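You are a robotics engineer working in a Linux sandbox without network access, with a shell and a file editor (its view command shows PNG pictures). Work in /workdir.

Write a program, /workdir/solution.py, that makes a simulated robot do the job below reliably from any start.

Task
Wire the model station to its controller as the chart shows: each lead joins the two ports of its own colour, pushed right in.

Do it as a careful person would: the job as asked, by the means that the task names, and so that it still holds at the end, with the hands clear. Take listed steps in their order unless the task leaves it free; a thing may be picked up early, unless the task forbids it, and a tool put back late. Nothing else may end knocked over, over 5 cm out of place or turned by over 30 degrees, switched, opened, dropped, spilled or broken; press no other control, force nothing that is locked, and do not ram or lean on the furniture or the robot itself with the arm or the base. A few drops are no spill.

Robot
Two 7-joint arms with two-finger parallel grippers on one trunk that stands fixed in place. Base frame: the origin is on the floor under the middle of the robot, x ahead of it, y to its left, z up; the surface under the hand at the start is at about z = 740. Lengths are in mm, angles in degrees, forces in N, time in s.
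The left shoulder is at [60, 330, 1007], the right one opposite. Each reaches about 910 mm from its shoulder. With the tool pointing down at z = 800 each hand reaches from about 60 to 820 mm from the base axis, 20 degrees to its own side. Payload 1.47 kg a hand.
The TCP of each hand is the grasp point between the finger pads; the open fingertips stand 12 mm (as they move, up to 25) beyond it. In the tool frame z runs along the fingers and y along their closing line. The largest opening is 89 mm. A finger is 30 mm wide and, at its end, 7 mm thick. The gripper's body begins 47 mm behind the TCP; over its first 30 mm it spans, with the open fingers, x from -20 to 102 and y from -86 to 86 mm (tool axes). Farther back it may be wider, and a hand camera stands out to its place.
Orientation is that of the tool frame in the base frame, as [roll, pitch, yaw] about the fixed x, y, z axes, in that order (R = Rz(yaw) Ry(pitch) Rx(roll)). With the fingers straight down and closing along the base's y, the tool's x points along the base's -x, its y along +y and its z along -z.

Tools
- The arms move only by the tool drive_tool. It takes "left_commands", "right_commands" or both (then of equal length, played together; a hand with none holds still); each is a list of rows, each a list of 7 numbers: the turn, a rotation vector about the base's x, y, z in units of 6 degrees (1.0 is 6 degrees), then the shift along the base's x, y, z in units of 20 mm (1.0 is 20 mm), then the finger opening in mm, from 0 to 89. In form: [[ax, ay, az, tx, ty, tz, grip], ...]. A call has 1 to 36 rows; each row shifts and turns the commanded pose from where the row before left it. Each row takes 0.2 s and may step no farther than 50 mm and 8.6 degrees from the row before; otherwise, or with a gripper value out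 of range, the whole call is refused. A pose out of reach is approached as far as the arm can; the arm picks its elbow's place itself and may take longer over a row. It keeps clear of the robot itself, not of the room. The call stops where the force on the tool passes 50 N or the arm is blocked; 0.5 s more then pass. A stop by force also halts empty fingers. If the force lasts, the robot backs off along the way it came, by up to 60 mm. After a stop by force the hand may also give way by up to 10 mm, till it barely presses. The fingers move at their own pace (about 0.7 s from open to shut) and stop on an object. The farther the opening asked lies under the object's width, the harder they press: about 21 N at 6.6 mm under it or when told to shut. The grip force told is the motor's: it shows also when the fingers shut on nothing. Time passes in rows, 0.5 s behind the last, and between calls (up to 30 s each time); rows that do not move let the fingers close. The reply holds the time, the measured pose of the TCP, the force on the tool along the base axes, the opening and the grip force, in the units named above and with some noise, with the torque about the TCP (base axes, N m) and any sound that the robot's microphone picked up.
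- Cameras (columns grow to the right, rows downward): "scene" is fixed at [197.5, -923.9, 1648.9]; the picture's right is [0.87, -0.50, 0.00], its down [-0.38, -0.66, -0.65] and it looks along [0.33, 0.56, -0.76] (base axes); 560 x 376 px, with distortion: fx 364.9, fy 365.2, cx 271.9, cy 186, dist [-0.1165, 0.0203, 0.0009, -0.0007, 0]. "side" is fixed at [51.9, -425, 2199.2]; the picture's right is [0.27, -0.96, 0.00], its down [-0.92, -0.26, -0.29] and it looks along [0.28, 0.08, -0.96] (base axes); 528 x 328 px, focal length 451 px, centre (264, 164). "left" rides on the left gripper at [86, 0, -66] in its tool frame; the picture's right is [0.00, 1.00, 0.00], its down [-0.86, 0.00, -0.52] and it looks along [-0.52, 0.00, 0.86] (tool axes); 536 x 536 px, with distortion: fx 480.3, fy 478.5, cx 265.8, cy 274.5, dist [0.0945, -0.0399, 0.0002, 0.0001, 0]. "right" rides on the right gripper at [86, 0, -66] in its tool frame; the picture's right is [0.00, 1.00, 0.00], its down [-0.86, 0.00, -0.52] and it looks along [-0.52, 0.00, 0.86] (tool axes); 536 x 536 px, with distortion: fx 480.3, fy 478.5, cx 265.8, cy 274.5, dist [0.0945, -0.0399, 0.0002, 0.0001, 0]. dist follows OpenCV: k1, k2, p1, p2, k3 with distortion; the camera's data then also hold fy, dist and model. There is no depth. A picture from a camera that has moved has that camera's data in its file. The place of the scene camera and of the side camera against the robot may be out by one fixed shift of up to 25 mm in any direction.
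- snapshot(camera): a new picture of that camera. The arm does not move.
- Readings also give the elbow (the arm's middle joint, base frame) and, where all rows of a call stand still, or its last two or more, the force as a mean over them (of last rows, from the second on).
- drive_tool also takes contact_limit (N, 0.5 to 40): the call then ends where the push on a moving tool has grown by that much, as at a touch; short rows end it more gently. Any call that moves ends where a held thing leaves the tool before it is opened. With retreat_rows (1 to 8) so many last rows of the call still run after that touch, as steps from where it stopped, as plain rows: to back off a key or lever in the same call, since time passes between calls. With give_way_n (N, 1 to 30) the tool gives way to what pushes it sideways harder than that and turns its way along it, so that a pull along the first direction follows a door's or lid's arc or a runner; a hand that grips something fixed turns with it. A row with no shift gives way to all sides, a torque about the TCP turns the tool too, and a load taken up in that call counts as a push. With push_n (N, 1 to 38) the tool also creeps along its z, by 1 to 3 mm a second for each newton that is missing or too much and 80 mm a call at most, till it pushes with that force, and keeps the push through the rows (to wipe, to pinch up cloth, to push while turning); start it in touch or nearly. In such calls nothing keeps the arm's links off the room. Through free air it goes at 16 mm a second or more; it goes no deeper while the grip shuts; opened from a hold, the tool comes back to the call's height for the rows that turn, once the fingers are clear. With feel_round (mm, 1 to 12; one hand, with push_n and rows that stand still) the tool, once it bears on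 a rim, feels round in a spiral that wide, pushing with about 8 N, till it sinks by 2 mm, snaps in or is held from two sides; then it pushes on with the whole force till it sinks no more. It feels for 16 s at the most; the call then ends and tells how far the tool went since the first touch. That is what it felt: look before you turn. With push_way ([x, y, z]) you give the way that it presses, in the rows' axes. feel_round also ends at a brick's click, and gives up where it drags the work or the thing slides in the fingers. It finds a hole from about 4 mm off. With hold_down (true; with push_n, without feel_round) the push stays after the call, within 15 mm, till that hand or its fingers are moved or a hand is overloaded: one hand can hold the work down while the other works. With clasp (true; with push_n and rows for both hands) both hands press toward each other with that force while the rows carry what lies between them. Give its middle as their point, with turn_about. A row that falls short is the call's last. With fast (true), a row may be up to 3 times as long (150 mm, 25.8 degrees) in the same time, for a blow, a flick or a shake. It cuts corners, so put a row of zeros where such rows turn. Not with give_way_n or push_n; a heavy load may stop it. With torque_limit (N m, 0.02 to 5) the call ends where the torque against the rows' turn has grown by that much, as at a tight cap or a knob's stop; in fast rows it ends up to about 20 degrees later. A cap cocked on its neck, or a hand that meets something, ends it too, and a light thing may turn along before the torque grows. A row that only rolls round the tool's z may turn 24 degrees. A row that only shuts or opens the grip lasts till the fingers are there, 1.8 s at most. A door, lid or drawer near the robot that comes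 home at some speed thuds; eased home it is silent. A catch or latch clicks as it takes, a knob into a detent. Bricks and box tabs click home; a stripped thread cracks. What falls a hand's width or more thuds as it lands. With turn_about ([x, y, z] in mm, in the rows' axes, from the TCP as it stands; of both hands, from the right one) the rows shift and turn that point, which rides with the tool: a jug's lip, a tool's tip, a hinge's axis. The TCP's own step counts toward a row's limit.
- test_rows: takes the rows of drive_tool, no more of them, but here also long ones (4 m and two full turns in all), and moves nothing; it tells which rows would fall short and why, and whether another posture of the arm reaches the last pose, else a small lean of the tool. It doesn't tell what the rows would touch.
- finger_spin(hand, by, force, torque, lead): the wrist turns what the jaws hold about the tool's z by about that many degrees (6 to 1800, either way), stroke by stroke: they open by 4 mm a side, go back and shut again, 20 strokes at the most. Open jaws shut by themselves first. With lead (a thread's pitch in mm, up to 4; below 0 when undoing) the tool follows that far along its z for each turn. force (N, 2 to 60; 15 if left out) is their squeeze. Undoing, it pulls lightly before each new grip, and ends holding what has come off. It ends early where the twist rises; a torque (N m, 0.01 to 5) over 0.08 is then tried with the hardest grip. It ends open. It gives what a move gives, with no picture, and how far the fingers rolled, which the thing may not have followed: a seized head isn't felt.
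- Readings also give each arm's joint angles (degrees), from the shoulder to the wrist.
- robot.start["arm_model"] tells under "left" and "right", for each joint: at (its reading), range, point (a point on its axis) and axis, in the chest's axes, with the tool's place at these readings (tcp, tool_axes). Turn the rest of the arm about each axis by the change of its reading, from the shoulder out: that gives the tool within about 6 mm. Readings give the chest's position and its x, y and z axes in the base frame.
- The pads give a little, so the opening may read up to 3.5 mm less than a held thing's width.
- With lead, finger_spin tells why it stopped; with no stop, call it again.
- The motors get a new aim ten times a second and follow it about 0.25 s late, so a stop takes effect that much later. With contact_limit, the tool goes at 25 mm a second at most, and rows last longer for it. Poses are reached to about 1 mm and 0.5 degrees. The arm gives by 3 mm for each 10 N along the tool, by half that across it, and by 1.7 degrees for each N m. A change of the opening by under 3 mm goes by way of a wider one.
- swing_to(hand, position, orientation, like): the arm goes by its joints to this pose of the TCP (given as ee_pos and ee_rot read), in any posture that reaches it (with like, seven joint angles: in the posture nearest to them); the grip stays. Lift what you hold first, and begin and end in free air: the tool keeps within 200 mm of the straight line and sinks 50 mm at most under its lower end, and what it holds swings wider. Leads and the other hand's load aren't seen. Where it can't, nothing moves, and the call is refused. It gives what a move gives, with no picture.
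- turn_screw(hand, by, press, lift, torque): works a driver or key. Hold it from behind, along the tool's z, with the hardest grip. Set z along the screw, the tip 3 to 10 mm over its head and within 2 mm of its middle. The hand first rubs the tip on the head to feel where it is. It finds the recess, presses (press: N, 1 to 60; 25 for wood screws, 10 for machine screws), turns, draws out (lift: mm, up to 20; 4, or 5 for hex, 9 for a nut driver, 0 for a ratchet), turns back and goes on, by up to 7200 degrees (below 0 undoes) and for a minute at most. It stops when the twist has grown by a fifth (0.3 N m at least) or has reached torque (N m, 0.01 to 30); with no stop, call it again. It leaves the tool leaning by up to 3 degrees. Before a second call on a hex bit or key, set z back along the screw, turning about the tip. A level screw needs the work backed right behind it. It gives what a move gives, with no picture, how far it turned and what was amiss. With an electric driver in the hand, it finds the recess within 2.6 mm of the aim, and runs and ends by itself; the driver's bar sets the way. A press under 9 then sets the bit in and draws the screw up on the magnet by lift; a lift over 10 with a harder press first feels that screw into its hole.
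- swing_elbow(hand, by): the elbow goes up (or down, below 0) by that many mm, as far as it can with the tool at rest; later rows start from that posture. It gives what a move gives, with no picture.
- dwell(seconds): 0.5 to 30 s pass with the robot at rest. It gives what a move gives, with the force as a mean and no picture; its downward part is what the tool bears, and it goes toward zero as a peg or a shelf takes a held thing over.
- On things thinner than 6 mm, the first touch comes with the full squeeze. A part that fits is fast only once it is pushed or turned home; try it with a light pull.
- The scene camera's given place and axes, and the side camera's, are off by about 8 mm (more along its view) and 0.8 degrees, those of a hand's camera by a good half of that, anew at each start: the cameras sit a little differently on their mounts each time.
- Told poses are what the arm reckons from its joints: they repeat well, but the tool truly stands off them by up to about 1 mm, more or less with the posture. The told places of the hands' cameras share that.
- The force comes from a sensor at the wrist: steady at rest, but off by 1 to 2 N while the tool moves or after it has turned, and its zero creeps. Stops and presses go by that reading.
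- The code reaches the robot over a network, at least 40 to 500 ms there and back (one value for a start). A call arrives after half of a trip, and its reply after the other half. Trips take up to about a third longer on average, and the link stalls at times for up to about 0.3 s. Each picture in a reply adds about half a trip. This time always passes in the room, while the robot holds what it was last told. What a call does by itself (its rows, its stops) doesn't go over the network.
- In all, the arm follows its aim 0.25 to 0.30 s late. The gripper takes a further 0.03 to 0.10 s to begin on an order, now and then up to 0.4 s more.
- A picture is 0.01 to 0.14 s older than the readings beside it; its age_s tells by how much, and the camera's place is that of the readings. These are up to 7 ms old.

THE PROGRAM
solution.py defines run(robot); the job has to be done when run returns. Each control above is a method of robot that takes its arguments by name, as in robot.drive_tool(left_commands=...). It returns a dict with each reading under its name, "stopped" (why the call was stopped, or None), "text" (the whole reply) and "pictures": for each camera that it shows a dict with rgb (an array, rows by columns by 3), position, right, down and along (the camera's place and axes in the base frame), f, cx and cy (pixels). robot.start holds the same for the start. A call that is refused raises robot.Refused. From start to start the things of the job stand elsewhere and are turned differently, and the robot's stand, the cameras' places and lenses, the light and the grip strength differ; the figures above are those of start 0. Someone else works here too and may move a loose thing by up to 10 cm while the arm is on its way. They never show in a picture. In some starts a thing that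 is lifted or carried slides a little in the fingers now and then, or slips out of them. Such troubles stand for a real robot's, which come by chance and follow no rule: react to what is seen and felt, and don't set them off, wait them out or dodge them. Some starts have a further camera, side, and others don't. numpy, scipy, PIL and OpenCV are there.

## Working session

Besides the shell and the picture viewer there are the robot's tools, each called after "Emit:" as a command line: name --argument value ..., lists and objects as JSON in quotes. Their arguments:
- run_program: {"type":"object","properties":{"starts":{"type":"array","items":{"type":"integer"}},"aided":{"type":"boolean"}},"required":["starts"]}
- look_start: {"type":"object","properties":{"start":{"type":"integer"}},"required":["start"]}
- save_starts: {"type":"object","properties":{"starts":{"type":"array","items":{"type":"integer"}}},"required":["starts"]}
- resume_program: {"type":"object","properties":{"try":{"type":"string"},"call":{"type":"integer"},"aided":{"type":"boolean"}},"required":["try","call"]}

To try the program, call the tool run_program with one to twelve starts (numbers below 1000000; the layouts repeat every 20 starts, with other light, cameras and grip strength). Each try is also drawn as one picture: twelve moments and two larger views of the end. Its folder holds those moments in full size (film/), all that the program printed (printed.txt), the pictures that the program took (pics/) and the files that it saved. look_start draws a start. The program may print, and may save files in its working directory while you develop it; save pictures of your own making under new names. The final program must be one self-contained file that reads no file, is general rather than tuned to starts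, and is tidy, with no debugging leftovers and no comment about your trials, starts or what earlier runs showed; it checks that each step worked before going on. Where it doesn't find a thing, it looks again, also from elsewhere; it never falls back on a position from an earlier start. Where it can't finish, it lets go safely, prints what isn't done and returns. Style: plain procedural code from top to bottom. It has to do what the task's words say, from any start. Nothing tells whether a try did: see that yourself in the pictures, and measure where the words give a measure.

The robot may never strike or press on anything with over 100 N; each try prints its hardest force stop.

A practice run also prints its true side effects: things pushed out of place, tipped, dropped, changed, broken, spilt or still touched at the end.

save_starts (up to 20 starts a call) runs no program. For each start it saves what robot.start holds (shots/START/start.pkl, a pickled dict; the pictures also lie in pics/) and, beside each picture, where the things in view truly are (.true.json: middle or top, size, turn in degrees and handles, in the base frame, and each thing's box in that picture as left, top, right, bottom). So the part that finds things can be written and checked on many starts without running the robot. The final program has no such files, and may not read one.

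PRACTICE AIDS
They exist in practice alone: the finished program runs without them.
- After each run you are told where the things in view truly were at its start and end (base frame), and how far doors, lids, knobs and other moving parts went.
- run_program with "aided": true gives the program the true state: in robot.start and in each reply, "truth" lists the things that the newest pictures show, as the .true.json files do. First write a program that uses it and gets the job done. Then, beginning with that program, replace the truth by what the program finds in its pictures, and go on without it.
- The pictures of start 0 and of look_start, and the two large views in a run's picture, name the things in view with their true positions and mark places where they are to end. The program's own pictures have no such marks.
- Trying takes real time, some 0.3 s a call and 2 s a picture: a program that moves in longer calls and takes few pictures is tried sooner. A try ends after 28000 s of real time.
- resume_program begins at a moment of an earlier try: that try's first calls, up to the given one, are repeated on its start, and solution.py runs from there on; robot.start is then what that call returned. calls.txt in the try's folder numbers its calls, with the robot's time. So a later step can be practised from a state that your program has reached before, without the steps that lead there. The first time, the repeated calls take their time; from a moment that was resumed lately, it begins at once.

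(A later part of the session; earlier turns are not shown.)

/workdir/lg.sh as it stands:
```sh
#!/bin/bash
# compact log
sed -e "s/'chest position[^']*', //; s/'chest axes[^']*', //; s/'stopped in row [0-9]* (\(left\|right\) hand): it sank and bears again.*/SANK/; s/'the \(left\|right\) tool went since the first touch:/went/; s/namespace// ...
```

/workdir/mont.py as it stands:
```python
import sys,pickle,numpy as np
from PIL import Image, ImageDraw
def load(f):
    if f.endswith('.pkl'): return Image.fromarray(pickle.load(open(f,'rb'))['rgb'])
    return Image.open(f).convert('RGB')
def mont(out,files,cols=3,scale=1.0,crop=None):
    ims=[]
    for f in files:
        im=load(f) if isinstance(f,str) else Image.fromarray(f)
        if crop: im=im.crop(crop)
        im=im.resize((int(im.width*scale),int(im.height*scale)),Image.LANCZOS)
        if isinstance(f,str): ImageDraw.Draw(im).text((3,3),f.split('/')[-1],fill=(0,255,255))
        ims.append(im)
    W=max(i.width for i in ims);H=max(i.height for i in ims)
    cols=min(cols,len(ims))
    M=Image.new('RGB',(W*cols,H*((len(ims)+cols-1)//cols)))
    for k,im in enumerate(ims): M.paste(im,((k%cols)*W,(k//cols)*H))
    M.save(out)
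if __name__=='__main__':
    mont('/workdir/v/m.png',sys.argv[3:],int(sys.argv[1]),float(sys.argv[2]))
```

```bash
cd /workdir && ./lg.sh runs/007_start1 220 | grep -v -E "^\S+ (ready|down|shut|close)" | head -230
```

```text
11|17 survey 12 [-2.5 -3.8  1.2 -0.  -0.  -0. ]
11|17 ports [-3.  -3.8  1.2 -0.   0.2 -0.1] -0.9 {('controller', 'red'): [512.4, 16.5, 781.3], ('controller', 'black'): [511.6, -29.3, 781.5], ('controller', 'yellow'): [510.9, -75.2, 781.5], ('controller', 'green'): [51
18|28 left [-0.7 -2.8 -1.8 -0.1 -0.  -0. ] [-0.3 -2.8 -1.8 -0.1 -0.2  0. ]
20|32 chart 30
23|38 search right [('red', 1, [(224, 60, 90, 0.95), (264, 60, 92, 0.93)]), ('white', 4, [(392, 117, 66, 0.94), (428, 100, 67, 0.92)]), ('blue', 5, [(348, 66, 90, 0.93), (308, 68, 88, 0.92)])]
23|38 === round 0 red 0
23|38 plan ('controller', 'red') [264.   60.5 746. ] 92.0 (hand='left', start=92.0, end=-0.939684714616476)
33|56 port offset [-0.2  0.4  0. ]
36|64 feel 16 short -1.6 [25.6 -0.3 -0.5] -0.4 True  [6.7, -0.5, 1.0] it sank and bears again, or is held from
37|65 pull gave 0.2 [ 6.1 -1.4 -2.9] 12.0
40|69 plan ('station', 'red') [224.  60. 746.] 90.0 (hand='right', start=90.0, end=-0.939684714616476)
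50|88 port offset [-0.3  0.   0. ]
53|98 feel 16 short -1.7 [25.7 -0.2  0.5] 0.2 True  [6.0, 0.2, 0.8]  it sank and bears again, or is held fro
54|99 pull gave 0.1 [ 5.  -0.8 -2.9] 12.0
60|108 search right [('white', 3, [(392, 117, 66, 0.93), (428, 100, 67, 0.92)]), ('blue', 4, [(348, 67, 90, 0.92), (308, 69, 88, 0.91)])]
60|108 === round 1 white 0
60|108 plan ('controller', 'white') [428.5 100.5 746. ] 67.0 (hand='left', start=67.0, end=-0.939684714616476)
71|126 port offset [-0.2 -0.1  0. ]
74|135 feel 16 short -2.1 [26.1 -0.3 -0.5] -0.8 True  [7.2, -0.6, 1.1] it sank and bears again, or is held from
75|136 pull gave 0.1 [ 5.3 -3.  -2.9] 12.0
78|140 plan ('station', 'white') [392. 117. 746.] 66.0 (hand='right', start=66.0, end=-0.939684714616476)
88|157 port offset [-1.2  0.1  0. ]
91|166 feel 16 short -1.5 [25.5 -0.7 -0.1] -1.3 True  [7.8, -0.1, 1.6]  it sank and bears again, or is held fro
92|168 pull gave 0.1 [ 4.6 -1.4 -2.8] 12.0
98|176 search right [('blue', 3, [(340, -54, 93, 0.91), (359, -124, 69, 0.87)])]
98|176 === round 2 blue 0
98|176 plan ('controller', 'blue') [ 359. -124.  746.] 69.0 (hand='left', start=69.0, end=-0.939684714616476)
102|183 shift blue left (place=array([ 370.3, -185.3,  746. ]), heading=120.04541949761101, end=1, distance=42.778641156753196) 120.0 89.1 -165 71.7
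105|186 REFUSED swing_to it found no way there; nothing moved {'position': array([ 250.,  560., 1080.]), 'like': array([ -50.,  -35.,    0.,  130.,    0.,   85., -110.])}
106|186 REFUSED swing_to it found no way there; nothing moved {'position': array([ 375., -121., 1020.]), 'like': array([ 34., -19.,   0., 128.,   0.,  72., 124.])}
108|191 search left [('black', 2, [(802, 349, -25, 0.92), (785, 313, -23, 0.9)]), ('yellow', 1, [(745, 186, -18, 0.93), (734, 148, -15, 0.92)]), ('green', 2, [(894, 190, 8, 0.92), (900, 150, 10, 0.9)])]
108|191 === round 3 yellow 0
108|191 fetch yellow left (place=array([493.9, 239.1, 746. ]), heading=43.25520793688682, end=0, distance=238.397436604334) 43.3 179.1 150
112|197    >> drive_tool ["stopped in row 7 (left hand): the force on the tool changed by as much as was asked
112|199 touch [493.7 238.2 765.6] (place=array([494. , 238.1, 746. ]), heading=-138.24425061330302)
114|201 cable 1.9
118|217 laid True 1.9
123|226 search right [('yellow', 1, [(306, 106, 86, 0.94), (409, 134, 75, 0.94)]), ('blue', 3, [(340, -55, 93, 0.91), (360, -124, 70, 0.74)])]
123|226 === round 4 yellow 1
123|226 plan ('controller', 'yellow') [409. 134. 746.] 75.0 (hand='left', start=75.0, end=-0.939684714616476)
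133|243 port offset [0.1 0.2 0. ]
136|252 feel 16 short -1.2 [25.2 -0.7 -0.3] -0.4 True  [6.9, -0.6, 1.2] it sank and bears again, or is held from
137|253 pull gave 0.1 [ 6.1 -2.7 -3. ] 12.0
140|257 plan ('station', 'yellow') [305.5 105.5 746. ] 86.0 (hand='right', start=86.0, end=-0.939684714616476)
150|273 port offset [-0.6  0.   0. ]
153|281 feel 16 short -0.2 [24.2 -0.4  0.9] -0.8 True  [7.5, -0.1, 1.4]  it sank and bears again, or is held fro
154|283 pull gave 0.1 [ 4.6 -0.8 -2.7] 12.4
160|290 search right [('blue', 1, [(340, -55, 95, 0.9), (362, -124, 74, 0.87)])]
160|290 === round 5 blue 1
160|290 plan ('controller', 'blue') [ 362. -124.  746.] 74.0 (hand='left', start=74.0, end=-0.939684714616476)
164|298 shift blue left (place=array([343.5, -94.1, 746. ]), heading=275.6493413625137, end=0, distance=526.2467170860992) 95.6 269.1 -165 -85.5
168|302    >> drive_tool ["stopped in row 7 (left hand): the force on the tool changed by as much as was asked
168|304 touch [346.  -93.2 765.7] (place=array([345.5, -92.1, 746. ]), heading=95.0488768496026)
170|306 cable 6.0
175|314 search right [('blue', 2, [(340, -54, 95, 0.92), (362, -122, 73, 0.88)])]
175|314 === round 6 blue 2
175|314 plan ('controller', 'blue') [ 362.  -122.5  746. ] 73.0 (hand='left', start=73.0, end=-0.939684714616476)
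179|322 shift blue left (place=array([ 335.4, -206.1,  746. ]), heading=79.39589130344241, end=1, distance=62.37663458181774) 79.4 89.1 -165 52.1
183|326    >> drive_tool ["stopped in row 8 (left hand): the force on the tool changed by as much as was asked
183|329 touch [ 338.  -206.6  765.7] (place=array([ 338. , -207.3,  746. ]), heading=79.8850156747212)
185|331 cable 1.9
188|352 shifted True 1.9
193|360 search right [('blue', 3, [(410, -19, 100, 0.91), (402, 126, 45, 0.89)])]
193|360 === round 7 blue 3
193|360 plan ('controller', 'blue') [410. -19. 746.] 100.0 (hand='left', start=100.0, end=-0.939684714616476)
197|368 plan ('controller', 'blue') [403.5 125.5 746. ] 45.0 (hand='left', start=45.0, end=-0.939684714616476)
206|381 port offset [ 0.6 -0.   0. ]
209|389 feel 16 short -0.7 [24.7 -0.5  0.4] -0.2 True  [6.7, -0.3, 1.1] it sank and bears again, or is held from
210|390 pull gave 0.2 [ 5.5 -3.3 -2.3] 12.4
213|394 plan ('station', 'blue') [402. 126. 746.] 45.0 (hand='right', start=45.0, end=-0.939684714616476)
218|404 search right [('blue', 2, [(410, -19, 94, 0.91)])]
218|404 === round 8 blue 0
218|404 plan ('station', 'blue') [410.5 -19.  746. ] 94.0 (hand='right', start=94.0, end=-0.939684714616476)
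220|406 shift blue left (place=array([ 307.6, -149.7,  746. ]), heading=93.34351068485182, end=1, distance=333.399648596871) 93.3 89.1 -165 -85.5
226|416    >> drive_tool ["stopped in row 7 (left hand): the force on the tool changed by as much as was asked
226|418 touch [ 311.3 -152.2  768.8] (place=array([ 311.4, -151.9,  746. ]), heading=97.2689040864509)
231|427 search right [('blue', 3, [(410, -20, 94, 0.92)])]
231|427 === round 9 blue 1
231|427 plan ('station', 'blue') [410. -20. 746.] 94.0 (hand='right', start=94.0, end=-0.939684714616476)
233|429 shift blue left (place=array([ 366.7, -149.8,  746. ]), heading=-33.65285081013383, end=0, distance=165.67345817217023) -33.7 89.1 -165 -51.2
239|440    >> drive_tool ["stopped in row 8 (left hand): the force on the tool changed by as much as was asked
239|442 touch [ 357.1 -152.5  765.7] (place=array([ 357.6, -152.3,  746. ]), heading=156.5003842995317)
241|445 cable 1.9
242|445    >> drive_tool ["stopped in row 14 (left hand): the force on the tool changed by as much as was asked
242|448 shifted False 1.9
248|460 search right [('blue', 2, [(410, -18, 91, 0.91)])]
248|460 === round 10 blue 2
248|460 plan ('station', 'blue') [410.5 -18.5 746. ] 91.0 (hand='right', start=91.0, end=-0.939684714616476)
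250|462 shift blue left (place=array([ 373.8, -124.8,  746. ]), heading=-30.87751783143449, end=0, distance=133.31891182776891) -30.9 89.1 -165 -18.8
256|472    >> drive_tool ["stopped in row 8 (left hand): the force on the tool changed by as much as was asked
256|474 touch [ 356.7 -145.1  765.7] (place=array([ 356.5, -145.4,  746. ]), heading=159.15845154460027)
258|477 cable 0.8
263|485 search right [('blue', 1, [(412, -22, 92, 0.92)])]
263|485 === round 11 blue 3
263|485 plan ('station', 'blue') [411.5 -22.  746. ] 92.0 (hand='right', start=92.0, end=-0.939684714616476)
265|488 shift blue left (place=array([ 311., -152.,  746.]), heading=269.05695617466904, end=1, distance=331.479313383819) 269.1 89.1 -165 -85.5
272|508 search right [('blue', 1, [(412, -23, 92, 0.91)])]
272|508 === round 12 blue 4
272|508 plan ('station', 'blue') [411.5 -23.  746. ] 92.0 (hand='right', start=92.0, end=-0.939684714616476)
274|510 shift blue left (place=array([ 315.9, -172.6,  746. ]), heading=302.3469845203164, end=1, distance=294.45559374754157) -57.7 89.1 -165 -85.5
279|518    >> drive_tool ["stopped in row 8 (left hand): the force on the tool changed by as much as was asked
279|520 touch [ 317.5 -174.2  766. ] (place=array([ 317.2, -173.4,  746. ]), heading=118.6347486053767)
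281|523 cable 2.9
283|526    >> drive_tool ["stopped in row 10 (left hand): the force on the tool changed by as much as was asked
283|530 shifted False 2.4
289|541 search right [('blue', 4, [(448, 67, 59, 0.92)])]
289|541 === round 13 blue 5
289|541 plan ('station', 'blue') [448.5  67.  746. ] 59.0 None
289|541 shift blue left (place=array([335.2,  22.8, 746. ]), heading=-10.069650266723329, end=0, distance=191.6327619907812) -10.1 89.1 -165 -77.1
295|550    >> drive_tool ["stopped in row 7 (left hand): the force on the tool changed by as much as was asked
295|553 touch [326.    0.6 765.7] (place=array([325.6,   0.6, 746. ]), heading=158.4361361853686)
297|555 cable 1.6
298|555    >> drive_tool ["stopped in row 14 (left hand): the force on the tool changed by as much as was asked
298|558 shifted False 1.6
304|569 search right [('blue', 2, [(449, 66, 59, 0.92)])]
304|569 === round 14 blue 6
304|569 plan ('station', 'blue') [449.  66. 746.] 59.0 None
304|569 shift blue left (place=array([338.9,  20.5, 746. ]), heading=-27.930874749473674, end=0, distance=135.63704530067028) -27.9 89.1 -165 -21.1
310|579    >> drive_tool ["stopped in row 8 (left hand): the force on the tool changed by as much as was asked
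310|582 touch [326.   -6.5 765.8] (place=array([326.3,  -6.6, 746. ]), heading=148.6359392021596)
312|584 cable 1.6
313|584    >> drive_tool ["stopped in row 12 (left hand): the force on the tool changed by as much as was asked
313|587 shifted False 1.6
319|597 search right [('blue', 2, [(448, 68, 60, 0.92)])]
319|597 === round 15 blue 7
319|597 plan ('station', 'blue') [448.5  67.5 746. ] 60.0 None
319|597 shift blue left (place=array([338.8,   9.5, 746. ]), heading=-28.516936512180337, end=0, distance=137.81418037308543) -28.5 89.1 -165 -23.3
325|608    >> drive_tool ["stopped in row 8 (left hand): the force on the tool changed by as much as was asked
325|610 touch [325.3 -11.3 765.5] (place=array([324.9, -11.7, 746. ]), heading=149.35812961097542)
327|612 cable 1.6
328|612    >> drive_tool ["stopped in row 13 (left hand): the force on the tool changed by as much as was asked
328|616 shifted False 1.2
334|626 search right [('blue', 2, [(450, 72, 61, 0.92)])]
334|626 === round 16 blue 8
334|626 plan ('station', 'blue') [449.5  72.5 746. ] 61.0 None
334|626 shift blue left (place=array([338.1,  17.1, 746. ]), heading=-24.679340623811754, end=0, distance=161.25468312761387) -24.7 89.1 -165 -46.8
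341|641 search right [('black', 3, [(448, -182, -91, 0.7)])]
344|648 search left [('black', 2, [(800, 350, -24, 0.93), (784, 314, -23, 0.91)]), ('green', 1, [(894, 190, 8, 0.92), (900, 151, 10, 0.9)])]
344|648 === round 17 green 0
344|648 fetch green left (place=array([649.9, 146.1, 746. ]), heading=46.17481183593278, end=0, distance=225.384697932074) 46.2 179.1 150
348|655    >> drive_tool ["stopped in row 8 (left hand): the force on the tool changed by as much as was asked
348|657 touch [650.5 141.8 765.8] (place=array([650.4, 142.3, 746. ]), heading=49.41584502160903)
350|659 cable 2.9
354|674 laid True 2.9
359|684 search right [('black', 2, [(450, -184, -102, 0.8)]), ('green', 1, [(305, 96, 80, 0.93), (344, 144, 89, 0.92)])]
359|684 === round 18 green 1
359|684 plan ('controller', 'green') [344.  143.5 746. ] 89.0 (hand='left', start=89.0, end=-0.939684714616476)
370|702 port offset None
372|704 port offset None
382|723 search right [('green', 2, [(304, 99, 71, 0.92), (344, 144, 88, 0.9)])]
382|723 === round 19 green 2
382|723 plan ('controller', 'green') [344.  144.5 746. ] 88.0 (hand='left', start=88.0, end=-0.939684714616476)
393|741 port offset None
395|743 port offset None
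405|760 search right [('black', 3, [(448, -182, -92, 0.76)]), ('green', 1, [(304, 99, 70, 0.92), (344, 146, 88, 0.91)])]
405|760 === round 20 green 3
405|760 plan ('controller', 'green') [343.5 145.5 746. ] 88.0 (hand='left', start=88.0, end=-0.939684714616476)
416|779 port offset None
418|780 port offset None
428|798 search right [('black', 2, [(456, -148, 70, 0.74)]), ('green', 1, [(304, 99, 70, 0.93), (344, 144, 87, 0.92)])]
428|798 === round 21 green 4
428|798 plan ('controller', 'green') [344. 144. 746.] 87.0 (hand='left', start=87.0, end=-0.939684714616476)
439|816 port offset None
441|818 port offset None
451|836 search right [('green', 2, [(304, 101, 70, 0.93), (344, 144, 89, 0.9)])]
451|836 === round 22 green 5
451|836 plan ('controller', 'green') [343.5 144.5 746. ] 89.0 (hand='left', start=89.0, end=-0.939684714616476)
462|855 port offset None
464|856 port offset None
474|874 search right [('black', 3, [(450, -182, -107, 0.75)]), ('green', 1, [(304, 102, 71, 0.93), (344, 144, 89, 0.9)])]
474|874 === round 23 green 6
474|874 plan ('controller', 'green') [344.  143.5 746. ] 89.0 (hand='left', start=89.0, end=-0.939684714616476)
485|895 port offset None
487|897 port offset None
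497|916 search right [('black', 2, [(448, -184, -93, 0.76)]), ('green', 1, [(304, 101, 71, 0.93), (344, 143, 90, 0.91)])]
497|916 === round 24 green 7
497|916 plan ('controller', 'green') [344. 143. 746.] 90.0 (hand='left', start=90.0, end=-0.939684714616476)
508|934 port offset None
510|936 port offset None
520|953 search right [('green', 2, [(304, 104, 71, 0.93), (344, 146, 89, 0.9)])]
520|953 === round 25 green 8
520|953 plan ('controller', 'green') [343.5 145.5 746. ] 89.0 (hand='left', start=89.0, end=-0.939684714616476)
531|972 port offset None
533|974 port offset None
543|991 search right [('black', 3, [(449, -182, -91, 0.78)])]
547|999 search left [('black', 2, [(801, 350, -24, 0.93), (785, 314, -23, 0.91)])]
547|999 === round 26 black 0
547|999 fetch black left (place=array([569.1, 398.1, 746. ]), heading=-46.115701744508556, end=1, distance=208.57352270781607) 313.9 179.1 150
551|1009    >> drive_tool ["stopped in row 7 (left hand): the force on the tool changed by as much as was asked
551|1011 touch [571.  399.1 765.9] (place=array([570.2, 398.5, 746. ]), heading=136.68778238458225)
553|1013 cable 2.4
557|1028 laid True 2.4
562|1038 search right [('black', 7, [(278, 80, 99, 0.81), (449, -184, -100, 0.77)])]
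562|1038 === round 27 black 1
562|1038 plan ('controller', 'black') [278.5  79.5 746. ] 99.0 (hand='left', start=99.0, end=-0.939684714616476)
566|1046 shift black left (place=array([301. , -88.6, 746. ]), heading=117.072835648671, end=0, distance=146.19102799523458) 117.1 89.1 -120 18.3
570|1050    >> drive_tool ["stopped in row 8 (left hand): the force on the tool changed by as much as was asked
570|1053 touch [301.3 -84.2 765.8] (place=array([301.6, -84.4, 746. ]), heading=115.35712267131558)
572|1055 cable 1.9
575|1070 shifted True 1.9
580|1079 search right [('black', 7, [(332, 162, 89, 0.89), (289, 144, 151, 0.85)])]
580|1079 === round 28 black 2
580|1079 plan ('controller', 'black') [331.5 162.  746. ] 89.0 (hand='left', start=89.0, end=-0.939684714616476)
587|1092 search right [('black', 6, [(332, 160, 90, 0.9), (288, 143, 150, 0.89)])]
587|1092 === round 29 black 3
587|1092 plan ('controller', 'black') [331.5 160.5 746. ] 90.0 (hand='left', start=90.0, end=-0.939684714616476)
593|1104 search right [('black', 5, [(332, 160, 89, 0.92), (288, 143, 149, 0.91)])]
593|1104 === round 30 black 4
593|1104 plan ('controller', 'black') [331.5 160.  746. ] 89.0 (hand='left', start=89.0, end=-0.939684714616476)
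599|1116 search right [('black', 7, [(331, 162, 90, 0.91), (288, 144, 151, 0.88)])]
599|1116 === round 31 black 5
599|1116 plan ('controller', 'black') [331. 162. 746.] 90.0 (hand='left', start=90.0, end=-0.939684714616476)
605|1128 search right [('black', 6, [(331, 161, 90, 0.89), (289, 143, 150, 0.89)])]
605|1128 === round 32 black 6
605|1128 plan ('controller', 'black') [331. 161. 746.] 90.0 (hand='left', start=90.0, end=-0.939684714616476)
611|1140 search right [('black', 5, [(332, 160, 90, 0.92), (289, 142, 150, 0.9)])]
611|1140 === round 33 black 7
611|1140 plan ('controller', 'black') [331.5 159.5 746. ] 90.0 (hand='left', start=90.0, end=-0.939684714616476)
617|1152 search right [('black', 7, [(331, 162, 90, 0.9), (288, 144, 150, 0.87)])]
617|1152 === round 34 black 8
617|1152 plan ('controller', 'black') [331.  161.5 746. ] 90.0 (hand='left', start=90.0, end=-0.939684714616476)
625|1174 END 7 {'red': 0, 'black': 9, 'yellow': 0, 'green': 9, 'white': 0, 'blue': 9}
```

View /workdir/runs/007_start1/film.png

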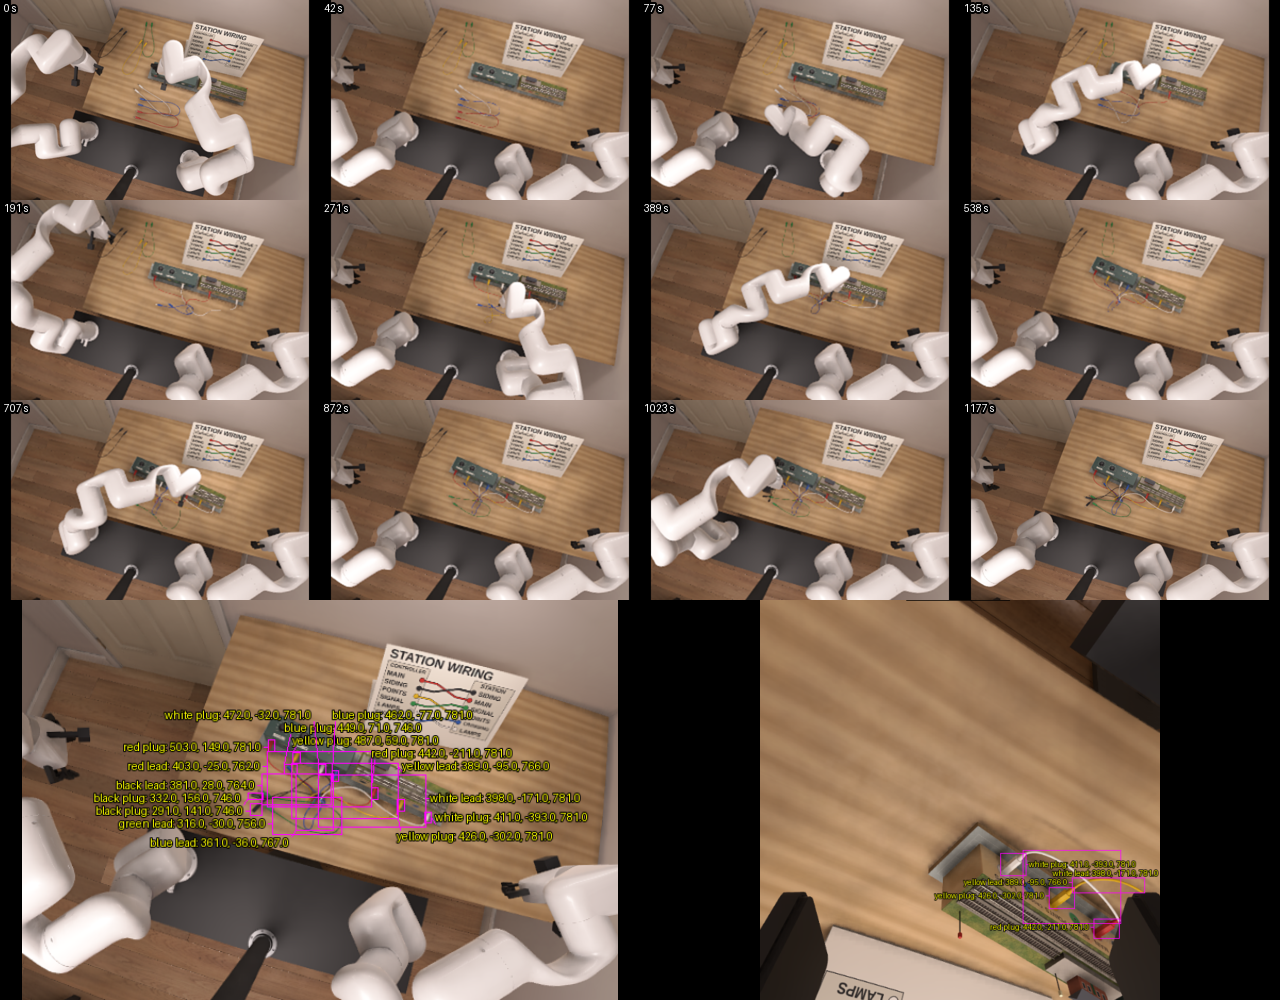

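```bash
cd /workdir/runs/007_start1 && ls s*.png | tr '\n' ' ' && cd /workdir && python3 mont.py 3 0.9 runs/007_start1/s{023,060,098,160,193,218}.png
```

```text
s003.png s005.png s007.png s009.png s011.png s014.png s016.png s018.png s020.png s023.png s026.png s033.png s043.png s050.png s060.png s064.png s071.png s081.png s088.png s098.png s102.png s104.png s108.png s110.png s123.png s127.png s133.png s143.png s150.png s160.png s164.png s166.png s175.png s179.png s181.png s193.png s197.png s199.png s206.png s216.png s218.png s220.png s224.png s231.png s233.png s237.png s248.png s250.png s254.png s263.png s265.png s269.png s272.png s274.png s277.png s289.png s293.png s304.png s308.png s319.png s323.png s334.png s338.png s341.png s344.png s346.png s359.png s363.png s370.png s372.png s382.png s386.png s393.png s395.png s405.png s409.png s416.png s418.png s428.png s432.png s439.png s441.png s451.png s455.png s462.png s464.png s474.png s478.png s485.png s487.png s497.png s501.png s508.png s510.png s520.png s524.png s531.png s533.png s543.png s547.png s549.png s562.png s566.png s568.png s580.png s584.png s587.png s590.png s593.png s596.png s599.png s602.png s605.png s608.png s611.png s614.png s617.png s620.png s623.png s625.png 
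```

View /workdir/v/m.png

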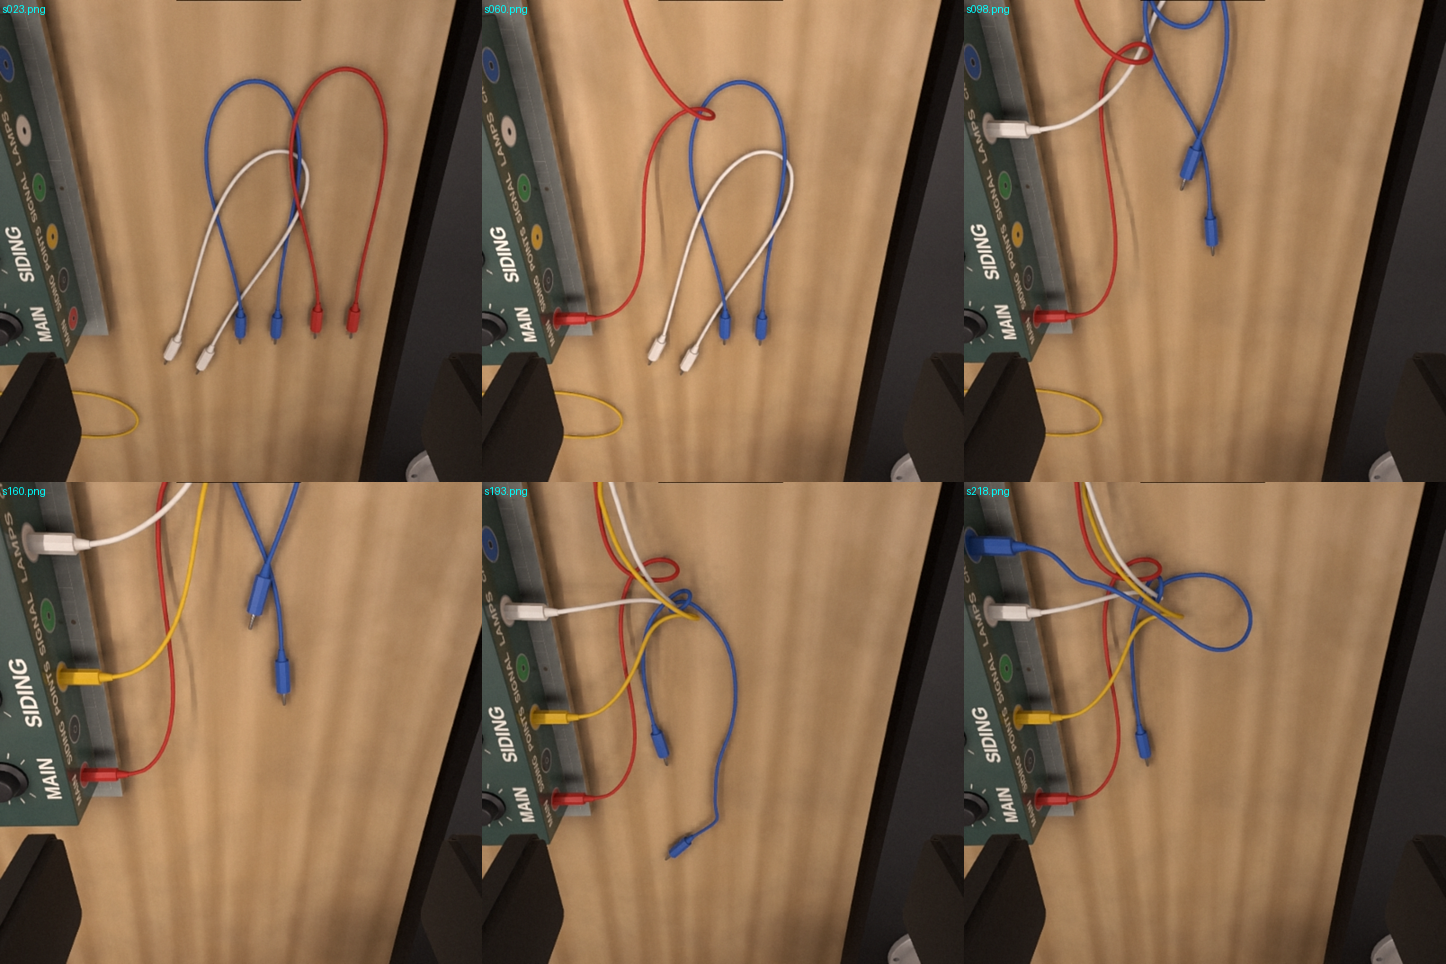

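```bash
cd /workdir && for s in 8; do ./lg.sh runs/007_start$s 200 | grep -v -E "^\S+ (ready|down|shut|pull)" | awk '/=== round/{r++} r>=6' | head -90; done
```

```text
171|348 === round 5 black 2
171|348 plan ('controller', 'black') [372.5 -98.5 746. ] 49.0 (hand='right', start=49.0, end=1.311807660324149)
173|353 close [([384.0, -56.5], 60.0, 0.79), ([366.5, -105.0], 50.0, 0.78), ([346.0, -138.0], 87.0, 0.72)]
173|353 shift black left (place=array([ 344.7, -178.1,  746. ]), heading=87.61164997607486, end=1, distance=62.8155455118288) 87.6 91.3 -210 51.7
179|364    >> drive_tool ["stopped in row 8 (left hand): the force on the tool changed by as much as was asked
179|366 touch [ 342.  -179.9  765.1] (place=array([ 341.8, -180.2,  746. ]), heading=87.41985648688252)
181|369 cable 2.7
184|381 shifted True 2.7
189|389 search right [('black', 1, [(374, -56, 41, 0.93), (344, -95, 27, 0.75)])]
189|389 === round 6 black 3
189|389 plan ('controller', 'black') [344. -95. 746.] 27.0 (hand='right', start=387.0, end=361.3118076603241)
191|396 close [([373.0, -63.0], 42.0, 0.78), ([343.0, -97.0], 29.0, 0.71)]
198|407 port offset [-1.4  0.4  0. ]
201|422 feel 16 short -1.0 [25.   1.9  0.2] -0.3 False  [7.3, 0.9, 1.4]  it sank and bears again, or is held fro
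205|428 plan ('station', 'black') [374. -56. 746.] 41.0 (hand='right', start=41.0, end=1.311807660324149)
208|436 close []
210|440 search right [('black', 1, [(416, -274, 39, 0.71)])]
210|440 === round 7 black 0
210|440 plan ('station', 'black') [ 415.5 -274.5  746. ] 39.0 (hand='right', start=39.0, end=1.311807660324149)
212|444 close []
214|447 search right [('black', 1, [(414, -277, 38, 0.71)])]
214|447 === round 8 black 1
214|447 plan ('station', 'black') [ 413.5 -277.   746. ] 38.0 (hand='right', start=38.0, end=1.311807660324149)
216|450 close []
218|454 search right [('black', 1, [(417, -272, 40, 0.74)])]
218|454 === round 9 black 2
218|454 plan ('station', 'black') [ 417. -272.  746.] 40.0 (hand='right', start=40.0, end=1.311807660324149)
220|458 close []
222|461 search right [('black', 1, [(416, -274, 39, 0.72)])]
222|461 === round 10 black 3
222|461 plan ('station', 'black') [ 415.5 -274.5  746. ] 39.0 (hand='right', start=39.0, end=1.311807660324149)
224|464 close []
226|468 search right [('black', 1, [(414, -277, 38, 0.71)])]
226|468 === round 11 black 4
226|468 plan ('station', 'black') [ 413.5 -277.   746. ] 38.0 (hand='right', start=38.0, end=1.311807660324149)
228|471 close [([408.5, -288.5], 29.0, 0.68)]
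236|484 search right []
240|492 search left []
243|499 search right []
245|504 search right []
248|511 search left []
251|522 search right []
251|522 === round 12 black 5
251|522 shift black left (place=array([ 267. , -345.7,  746. ]), heading=283.1319005003239, end=0, distance=294.0989317912844) 103.1 271.3 -210 -85.5
256|536    >> drive_tool ["stopped in row 7 (left hand): the force on the tool changed by as much as was asked
256|538 touch [ 265.  -350.1  765. ] (place=array([ 264.5, -348.7,  746. ]), heading=103.26500858291287)
258|542 cable 2.7
261|556 shifted True 2.7
266|567 search right []
270|575 search left []
273|580 search right []
275|584 search right []
278|592 search left []
281|602 search right []
281|602 === round 13 black 6
281|602 shift black left (place=array([ 276.7, -322.8,  746. ]), heading=224.62370447314404, end=0, distance=305.7818839646578) 224.6 91.3 -210 -85.5
287|622 search right []
290|629 search left []
293|636 search right []
295|640 search right []
298|648 search left []
301|657 search right []
301|657 === round 14 black 7
301|657 shift black left (place=array([ 278. , -320.7,  746. ]), heading=224.41313930773487, end=0, distance=293.3251595409598) 224.4 91.3 -210 -85.5
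307|679 search right []
310|685 search left []
313|691 search right []
315|696 search right []
318|704 search left []
321|719 search right []
321|719 === round 15 black 8
321|719 shift black left (place=array([ 279.2, -318.9,  746. ]), heading=223.0407368060575, end=0, distance=333.19088286684814) 223.0 91.3 -210 -85.5
327|740 search right []
330|747 search left [('yellow', 4, [(684, 12, 6, 0.93), (548, -40, 29, 0.91)]), ('green', 2, [(602, 38, 34, 0.9), (608, 14, 31, 0.89)])]
330|747 === round 16 green 0
330|747 fetch green left (place=array([377.3, -92.6, 746. ]), heading=-28.92356619628714, end=1, distance=237.54495351763705) -28.9 1.3 190
334|754    >> drive_tool ["stopped in row 8 (left hand): the force on the tool changed by as much as was asked
334|756 touch [373.7 -95.8 765.2] (place=array([373.9, -96.2, 746. ]), heading=144.054631775596)
336|758 cable 2.3
340|773 laid True 2.1
342|774    >> drive_tool ['left hand out of reach, approached as far as the arm can: row 5 (row 5: the arm is stretched; short by 11.0 mm and 0.0 degrees)']
345|782 search right [('yellow', 1, [(542, -32, 8, 0.83)]), ('green', 2, [(352, -59, 82, 0.93), (382, -94, 108, 0.91)])]
345|782 === round 17 green 1
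345|782 plan ('controller', 'green') [381.5 -94.5 746. ] 108.0 (hand='right', start=108.0, end=1.311807660324149)
347|786 close [([351.0, -62.0], 83.0, 0.93), ([381.0, -96.5], 108.0, 0.91)]
354|799 port offset [-0.8  0.4  0. ]
357|808 feel 16 short -1.6 [25.6  0.9  0.4] -0.4 True  [6.7, -0.1, 1.1]  it sank and bears again, or is held fro
361|814 plan ('station', 'green') [352.5 -59.  746. ] 82.0 (hand='right', start=82.0, end=1.311807660324149)
364|819 close [([353.5, -64.0], 85.0, 0.91)]
371|831 port offset [-1.   0.2  0. ]
```

```bash
cd /workdir && for s in 5 10; do echo START $s; ./lg.sh runs/007_start$s 200 | grep -v -E "^\S+ (ready|down|shut|pull|plan|close|port|feel|touch)" | grep -v "force on the tool changed" | awk '/=== round/{r++} r>=4 || /chart/' | head -48; done
```

```text
START 5
20|42 chart 25
141|302 === round 3 yellow 0
141|302 fetch yellow left (place=array([496.2, 268.6, 746. ]), heading=-114.4071855795965, end=1, distance=251.10409996353576) 245.6 180.8 150
147|317 cable 3.0
151|333 laid True 3.0
156|344 search right [('yellow', 1, [(374, 45, 135, 0.95), (306, 91, 98, 0.92)])]
156|344 === round 4 yellow 1
193|423 search right []
197|432 search left [('black', 1, [(769, 358, 5, 0.87), (772, 318, 7, 0.83)]), ('green', 1, [(870, 151, 19, 0.91), (884, 114, 21, 0.88)])]
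197|432 === round 5 black 0
197|432 fetch black left (place=array([508.5, 312.3, 746. ]), heading=-81.48956389952889, end=1, distance=253.02873163727213) 278.5 180.8 150
203|449 cable 2.2
207|464 laid True 2.2
212|475 search right [('black', 1, [(312, 85, 77, 0.91), (384, 98, 92, 0.9)])]
212|475 === round 6 black 1
249|554 search right []
253|563 search left [('green', 2, [(870, 150, 19, 0.91), (884, 114, 22, 0.88)])]
253|563 === round 7 green 0
256|573 search right []
259|580 search left [('green', 1, [(870, 152, 19, 0.92)])]
262|588 search right [('green', 0, [(870, 152, 19, 0.92)])]
264|592 search right [('green', 0, [(870, 152, 19, 0.92)])]
267|601 search left [('green', 1, [(870, 152, 19, 0.92)])]
270|614 search right [('green', 0, [(870, 152, 19, 0.92)])]
270|614 === round 8 green 1
272|622 search right []
275|629 search left [('green', 1, [(871, 151, 19, 0.9), (885, 114, 21, 0.86)])]
275|629 === round 9 green 2
278|638 search right []
281|646 search left [('green', 2, [(870, 150, 19, 0.92), (884, 114, 21, 0.89)])]
281|646 === round 10 green 3
284|655 search right []
286|659 REFUSED swing_to it found no way there; nothing moved {'position': array([ 541.,  295., 1050.]), 'like': array([ -79.,   15.,   92.,  102.,  -15.,   79., -163.])}
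288|663 search right []
290|666 search right []
293|676 search left []
296|689 search right []
296|689 === round 11 green 4
298|697 search right []
301|704 search left [('green', 2, [(872, 151, 19, 0.9), (886, 114, 21, 0.87)])]
301|704 === round 12 green 5
304|714 search right []
307|724 search left [('green', 2, [(870, 151, 19, 0.91), (884, 114, 21, 0.88)])]
307|724 === round 13 green 6
310|735 search right []
313|743 search left [('green', 1, [(870, 152, 19, 0.92)])]
316|751 search right [('green', 0, [(870, 152, 19, 0.92)])]
318|754 search right [('green', 0, [(870, 152, 19, 0.92)])]
START 10
20|37 chart 25
137|257 === round 3 yellow 0
137|257 fetch yellow left (place=array([585.2,  13.8, 746. ]), heading=80.22703085926796, end=0, distance=254.83103376832221) 80.2 181.2 150
143|267 cable 2.3
147|282 laid True 2.3
152|292 search right [('yellow', 1, [(348, -44, 82, 0.94), (381, -58, 85, 0.92)])]
152|292 === round 4 yellow 1
188|359 search right []
192|366 search left [('black', 3, [(872, 216, -35, 0.91), (896, 248, -36, 0.91)]), ('green', 1, [(750, 106, -3, 0.9), (748, 66, -1, 0.88)])]
192|366 === round 5 green 0
192|366 fetch green left (place=array([491.,  82., 746.]), heading=-91.01441748827119, end=1, distance=254.26996601693952) 269.0 181.2 150
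198|380 cable 2.9
202|395 laid True 2.9
207|404 search right [('green', 1, [(378, -48, 90, 0.91), (312, -68, 93, 0.9)])]
207|404 === round 6 green 1
245|471 search right []
249|477 search left [('black', 3, [(896, 248, -37, 0.91), (872, 216, -35, 0.91)])]
249|477 === round 7 black 0
249|477 fetch black left (place=array([688.9, 318.1, 746. ]), heading=4.781216037785725, end=1, distance=267.2175031739925) 4.8 181.2 150
254|484 search right []
257|490 search left [('black', 2, [(897, 250, -37, 0.92), (874, 218, -35, 0.91)])]
257|490 === round 8 black 1
257|490 fetch black left (place=array([668.9, 319. , 746. ]), heading=10.677944127074255, end=1, distance=211.00385408028936) 10.7 181.2 150
262|498 search right []
265|504 search left [('black', 2, [(870, 214, -34, 0.92)])]
268|510 search right [('black', 0, [(870, 214, -34, 0.92)])]
270|514 search right [('black', 0, [(870, 214, -34, 0.92)])]
273|521 search left [('black', 0, [(870, 214, -34, 0.92)])]
276|532 search right [('black', 0, [(870, 214, -34, 0.92)])]
276|532 === round 9 black 2
278|538 search right []
281|544 search left [('black', 3, [(872, 216, -35, 0.92), (896, 248, -36, 0.91)])]
281|544 === round 10 black 3
281|544 fetch black left (place=array([690. , 318.2, 746. ]), heading=4.758175045670896, end=0, distance=253.07831412418054) 4.8 181.2 150
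286|553 search right []
289|558 search left [('black', 2, [(898, 248, -36, 0.92), (874, 216, -34, 0.89)])]
289|558 === round 11 black 4
289|558 fetch black left (place=array([668.9, 318. , 746. ]), heading=9.744730450653492, end=1, distance=211.37596136471038) 9.7 181.2 150
294|568 search right []
297|573 search left [('black', 2, [(872, 215, -34, 0.91)])]
300|579 search right [('black', 0, [(872, 215, -34, 0.91)])]
302|582 search right [('black', 0, [(872, 215, -34, 0.91)])]
305|590 search left [('black', 0, [(872, 215, -34, 0.91)])]
308|601 search right [('black', 0, [(872, 215, -34, 0.91)])]
308|601 === round 12 black 5
310|607 search right []
313|613 search left [('black', 3, [(872, 216, -35, 0.92), (897, 248, -36, 0.91)])]
313|613 === round 13 black 6
```

```bash
cd /workdir && python3 mont.py 4 0.68 runs/007_start5/s{253,020}.png runs/007_start10/s{249,251}.png runs/007_start8/s{171,189,191,210}.png && cp v/m.png v/m1.png && python3 mont.py 4 0.6 runs/007_start5/t{253,020}.png runs/007_start10/t{249,251}.png runs/007_start8/t{171,189,191,210}.png
```

```text
(no output)
```

View /workdir/v/m1.png

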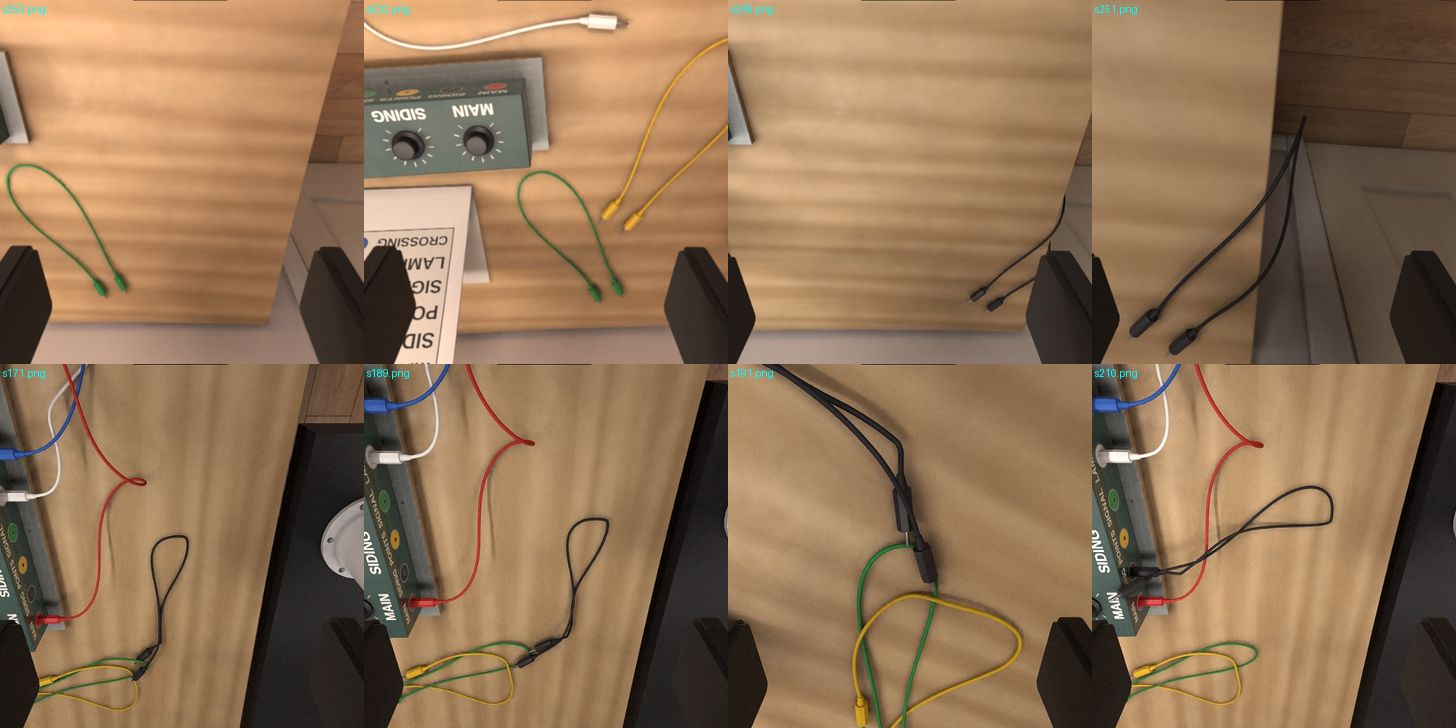

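View /workdir/v/m.png

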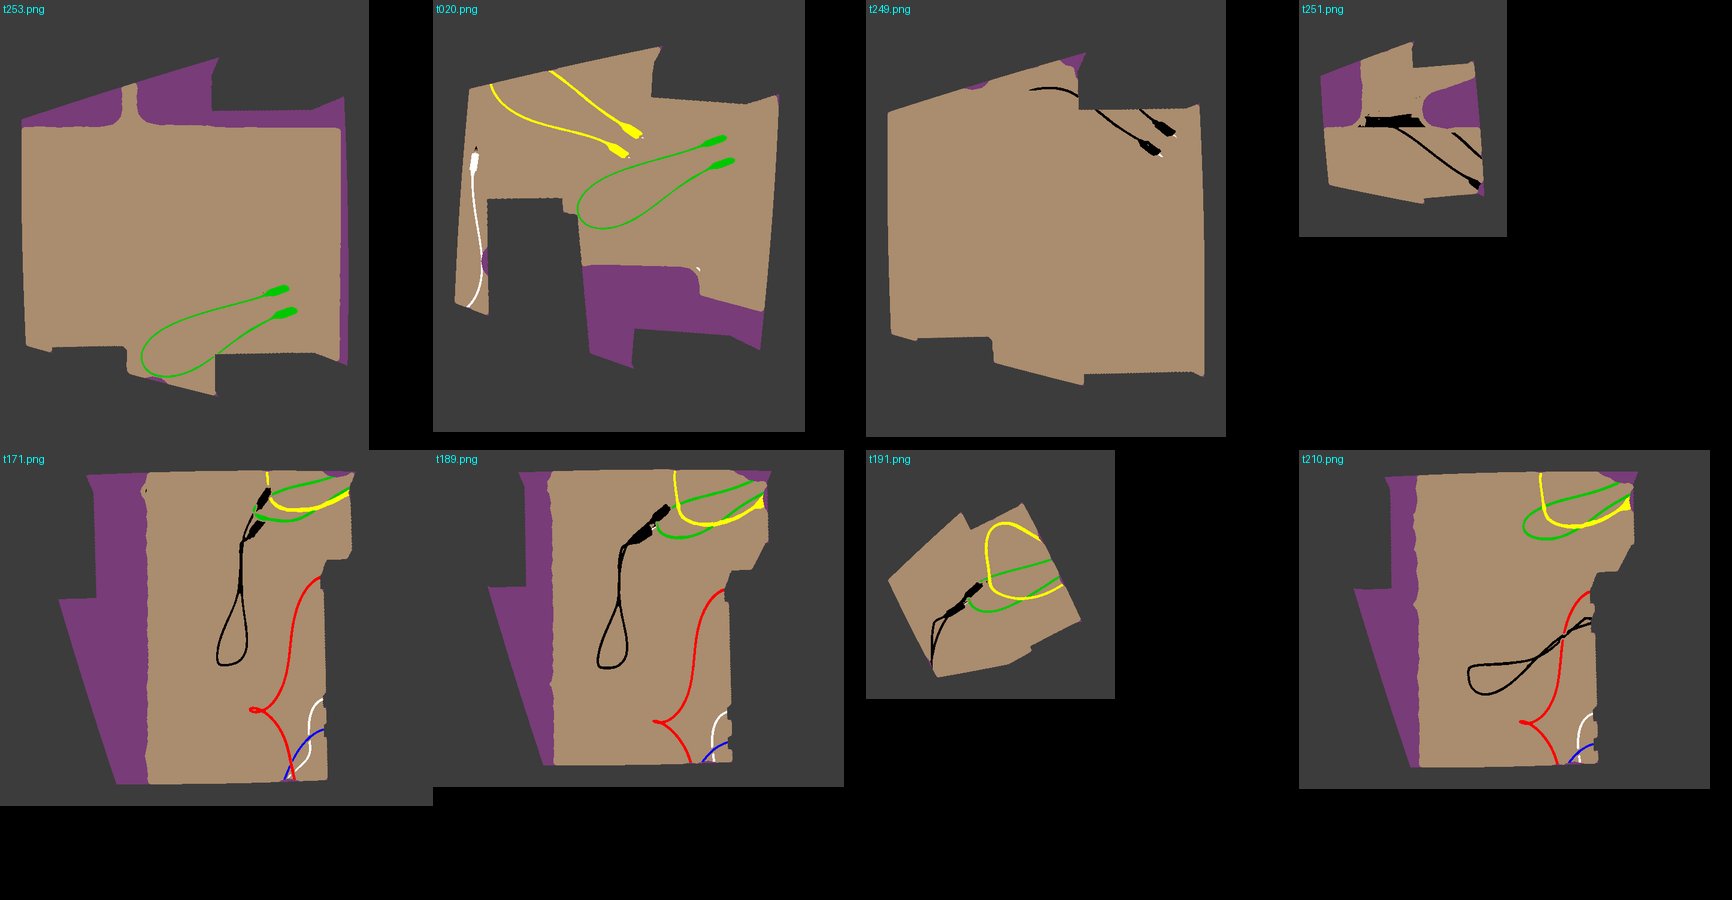

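```bash
cd /workdir && python3 mont.py 4 0.68 runs/007_start1/s{231,248,263,272,277,289,304,319}.png; sed -n 275,292p runs/007_start1/calls.txt | cut -c1-260
```

```text
275 516.4 s snapshot
276 518.2 s drive_tool
277 520.5 s drive_tool
278 521.4 s drive_tool
279 522.8 s drive_tool
280 526.5 s drive_tool
281 529.7 s drive_tool
282 532.7 s drive_tool
283 534.0 s drive_tool
284 535.7 s drive_tool
285 538.2 s swing_to
286 540.7 s swing_to
287 540.8 s snapshot
288 544.2 s swing_to
289 545.5 s drive_tool
290 548.3 s swing_to
291 548.5 s snapshot
292 550.5 s drive_tool
```

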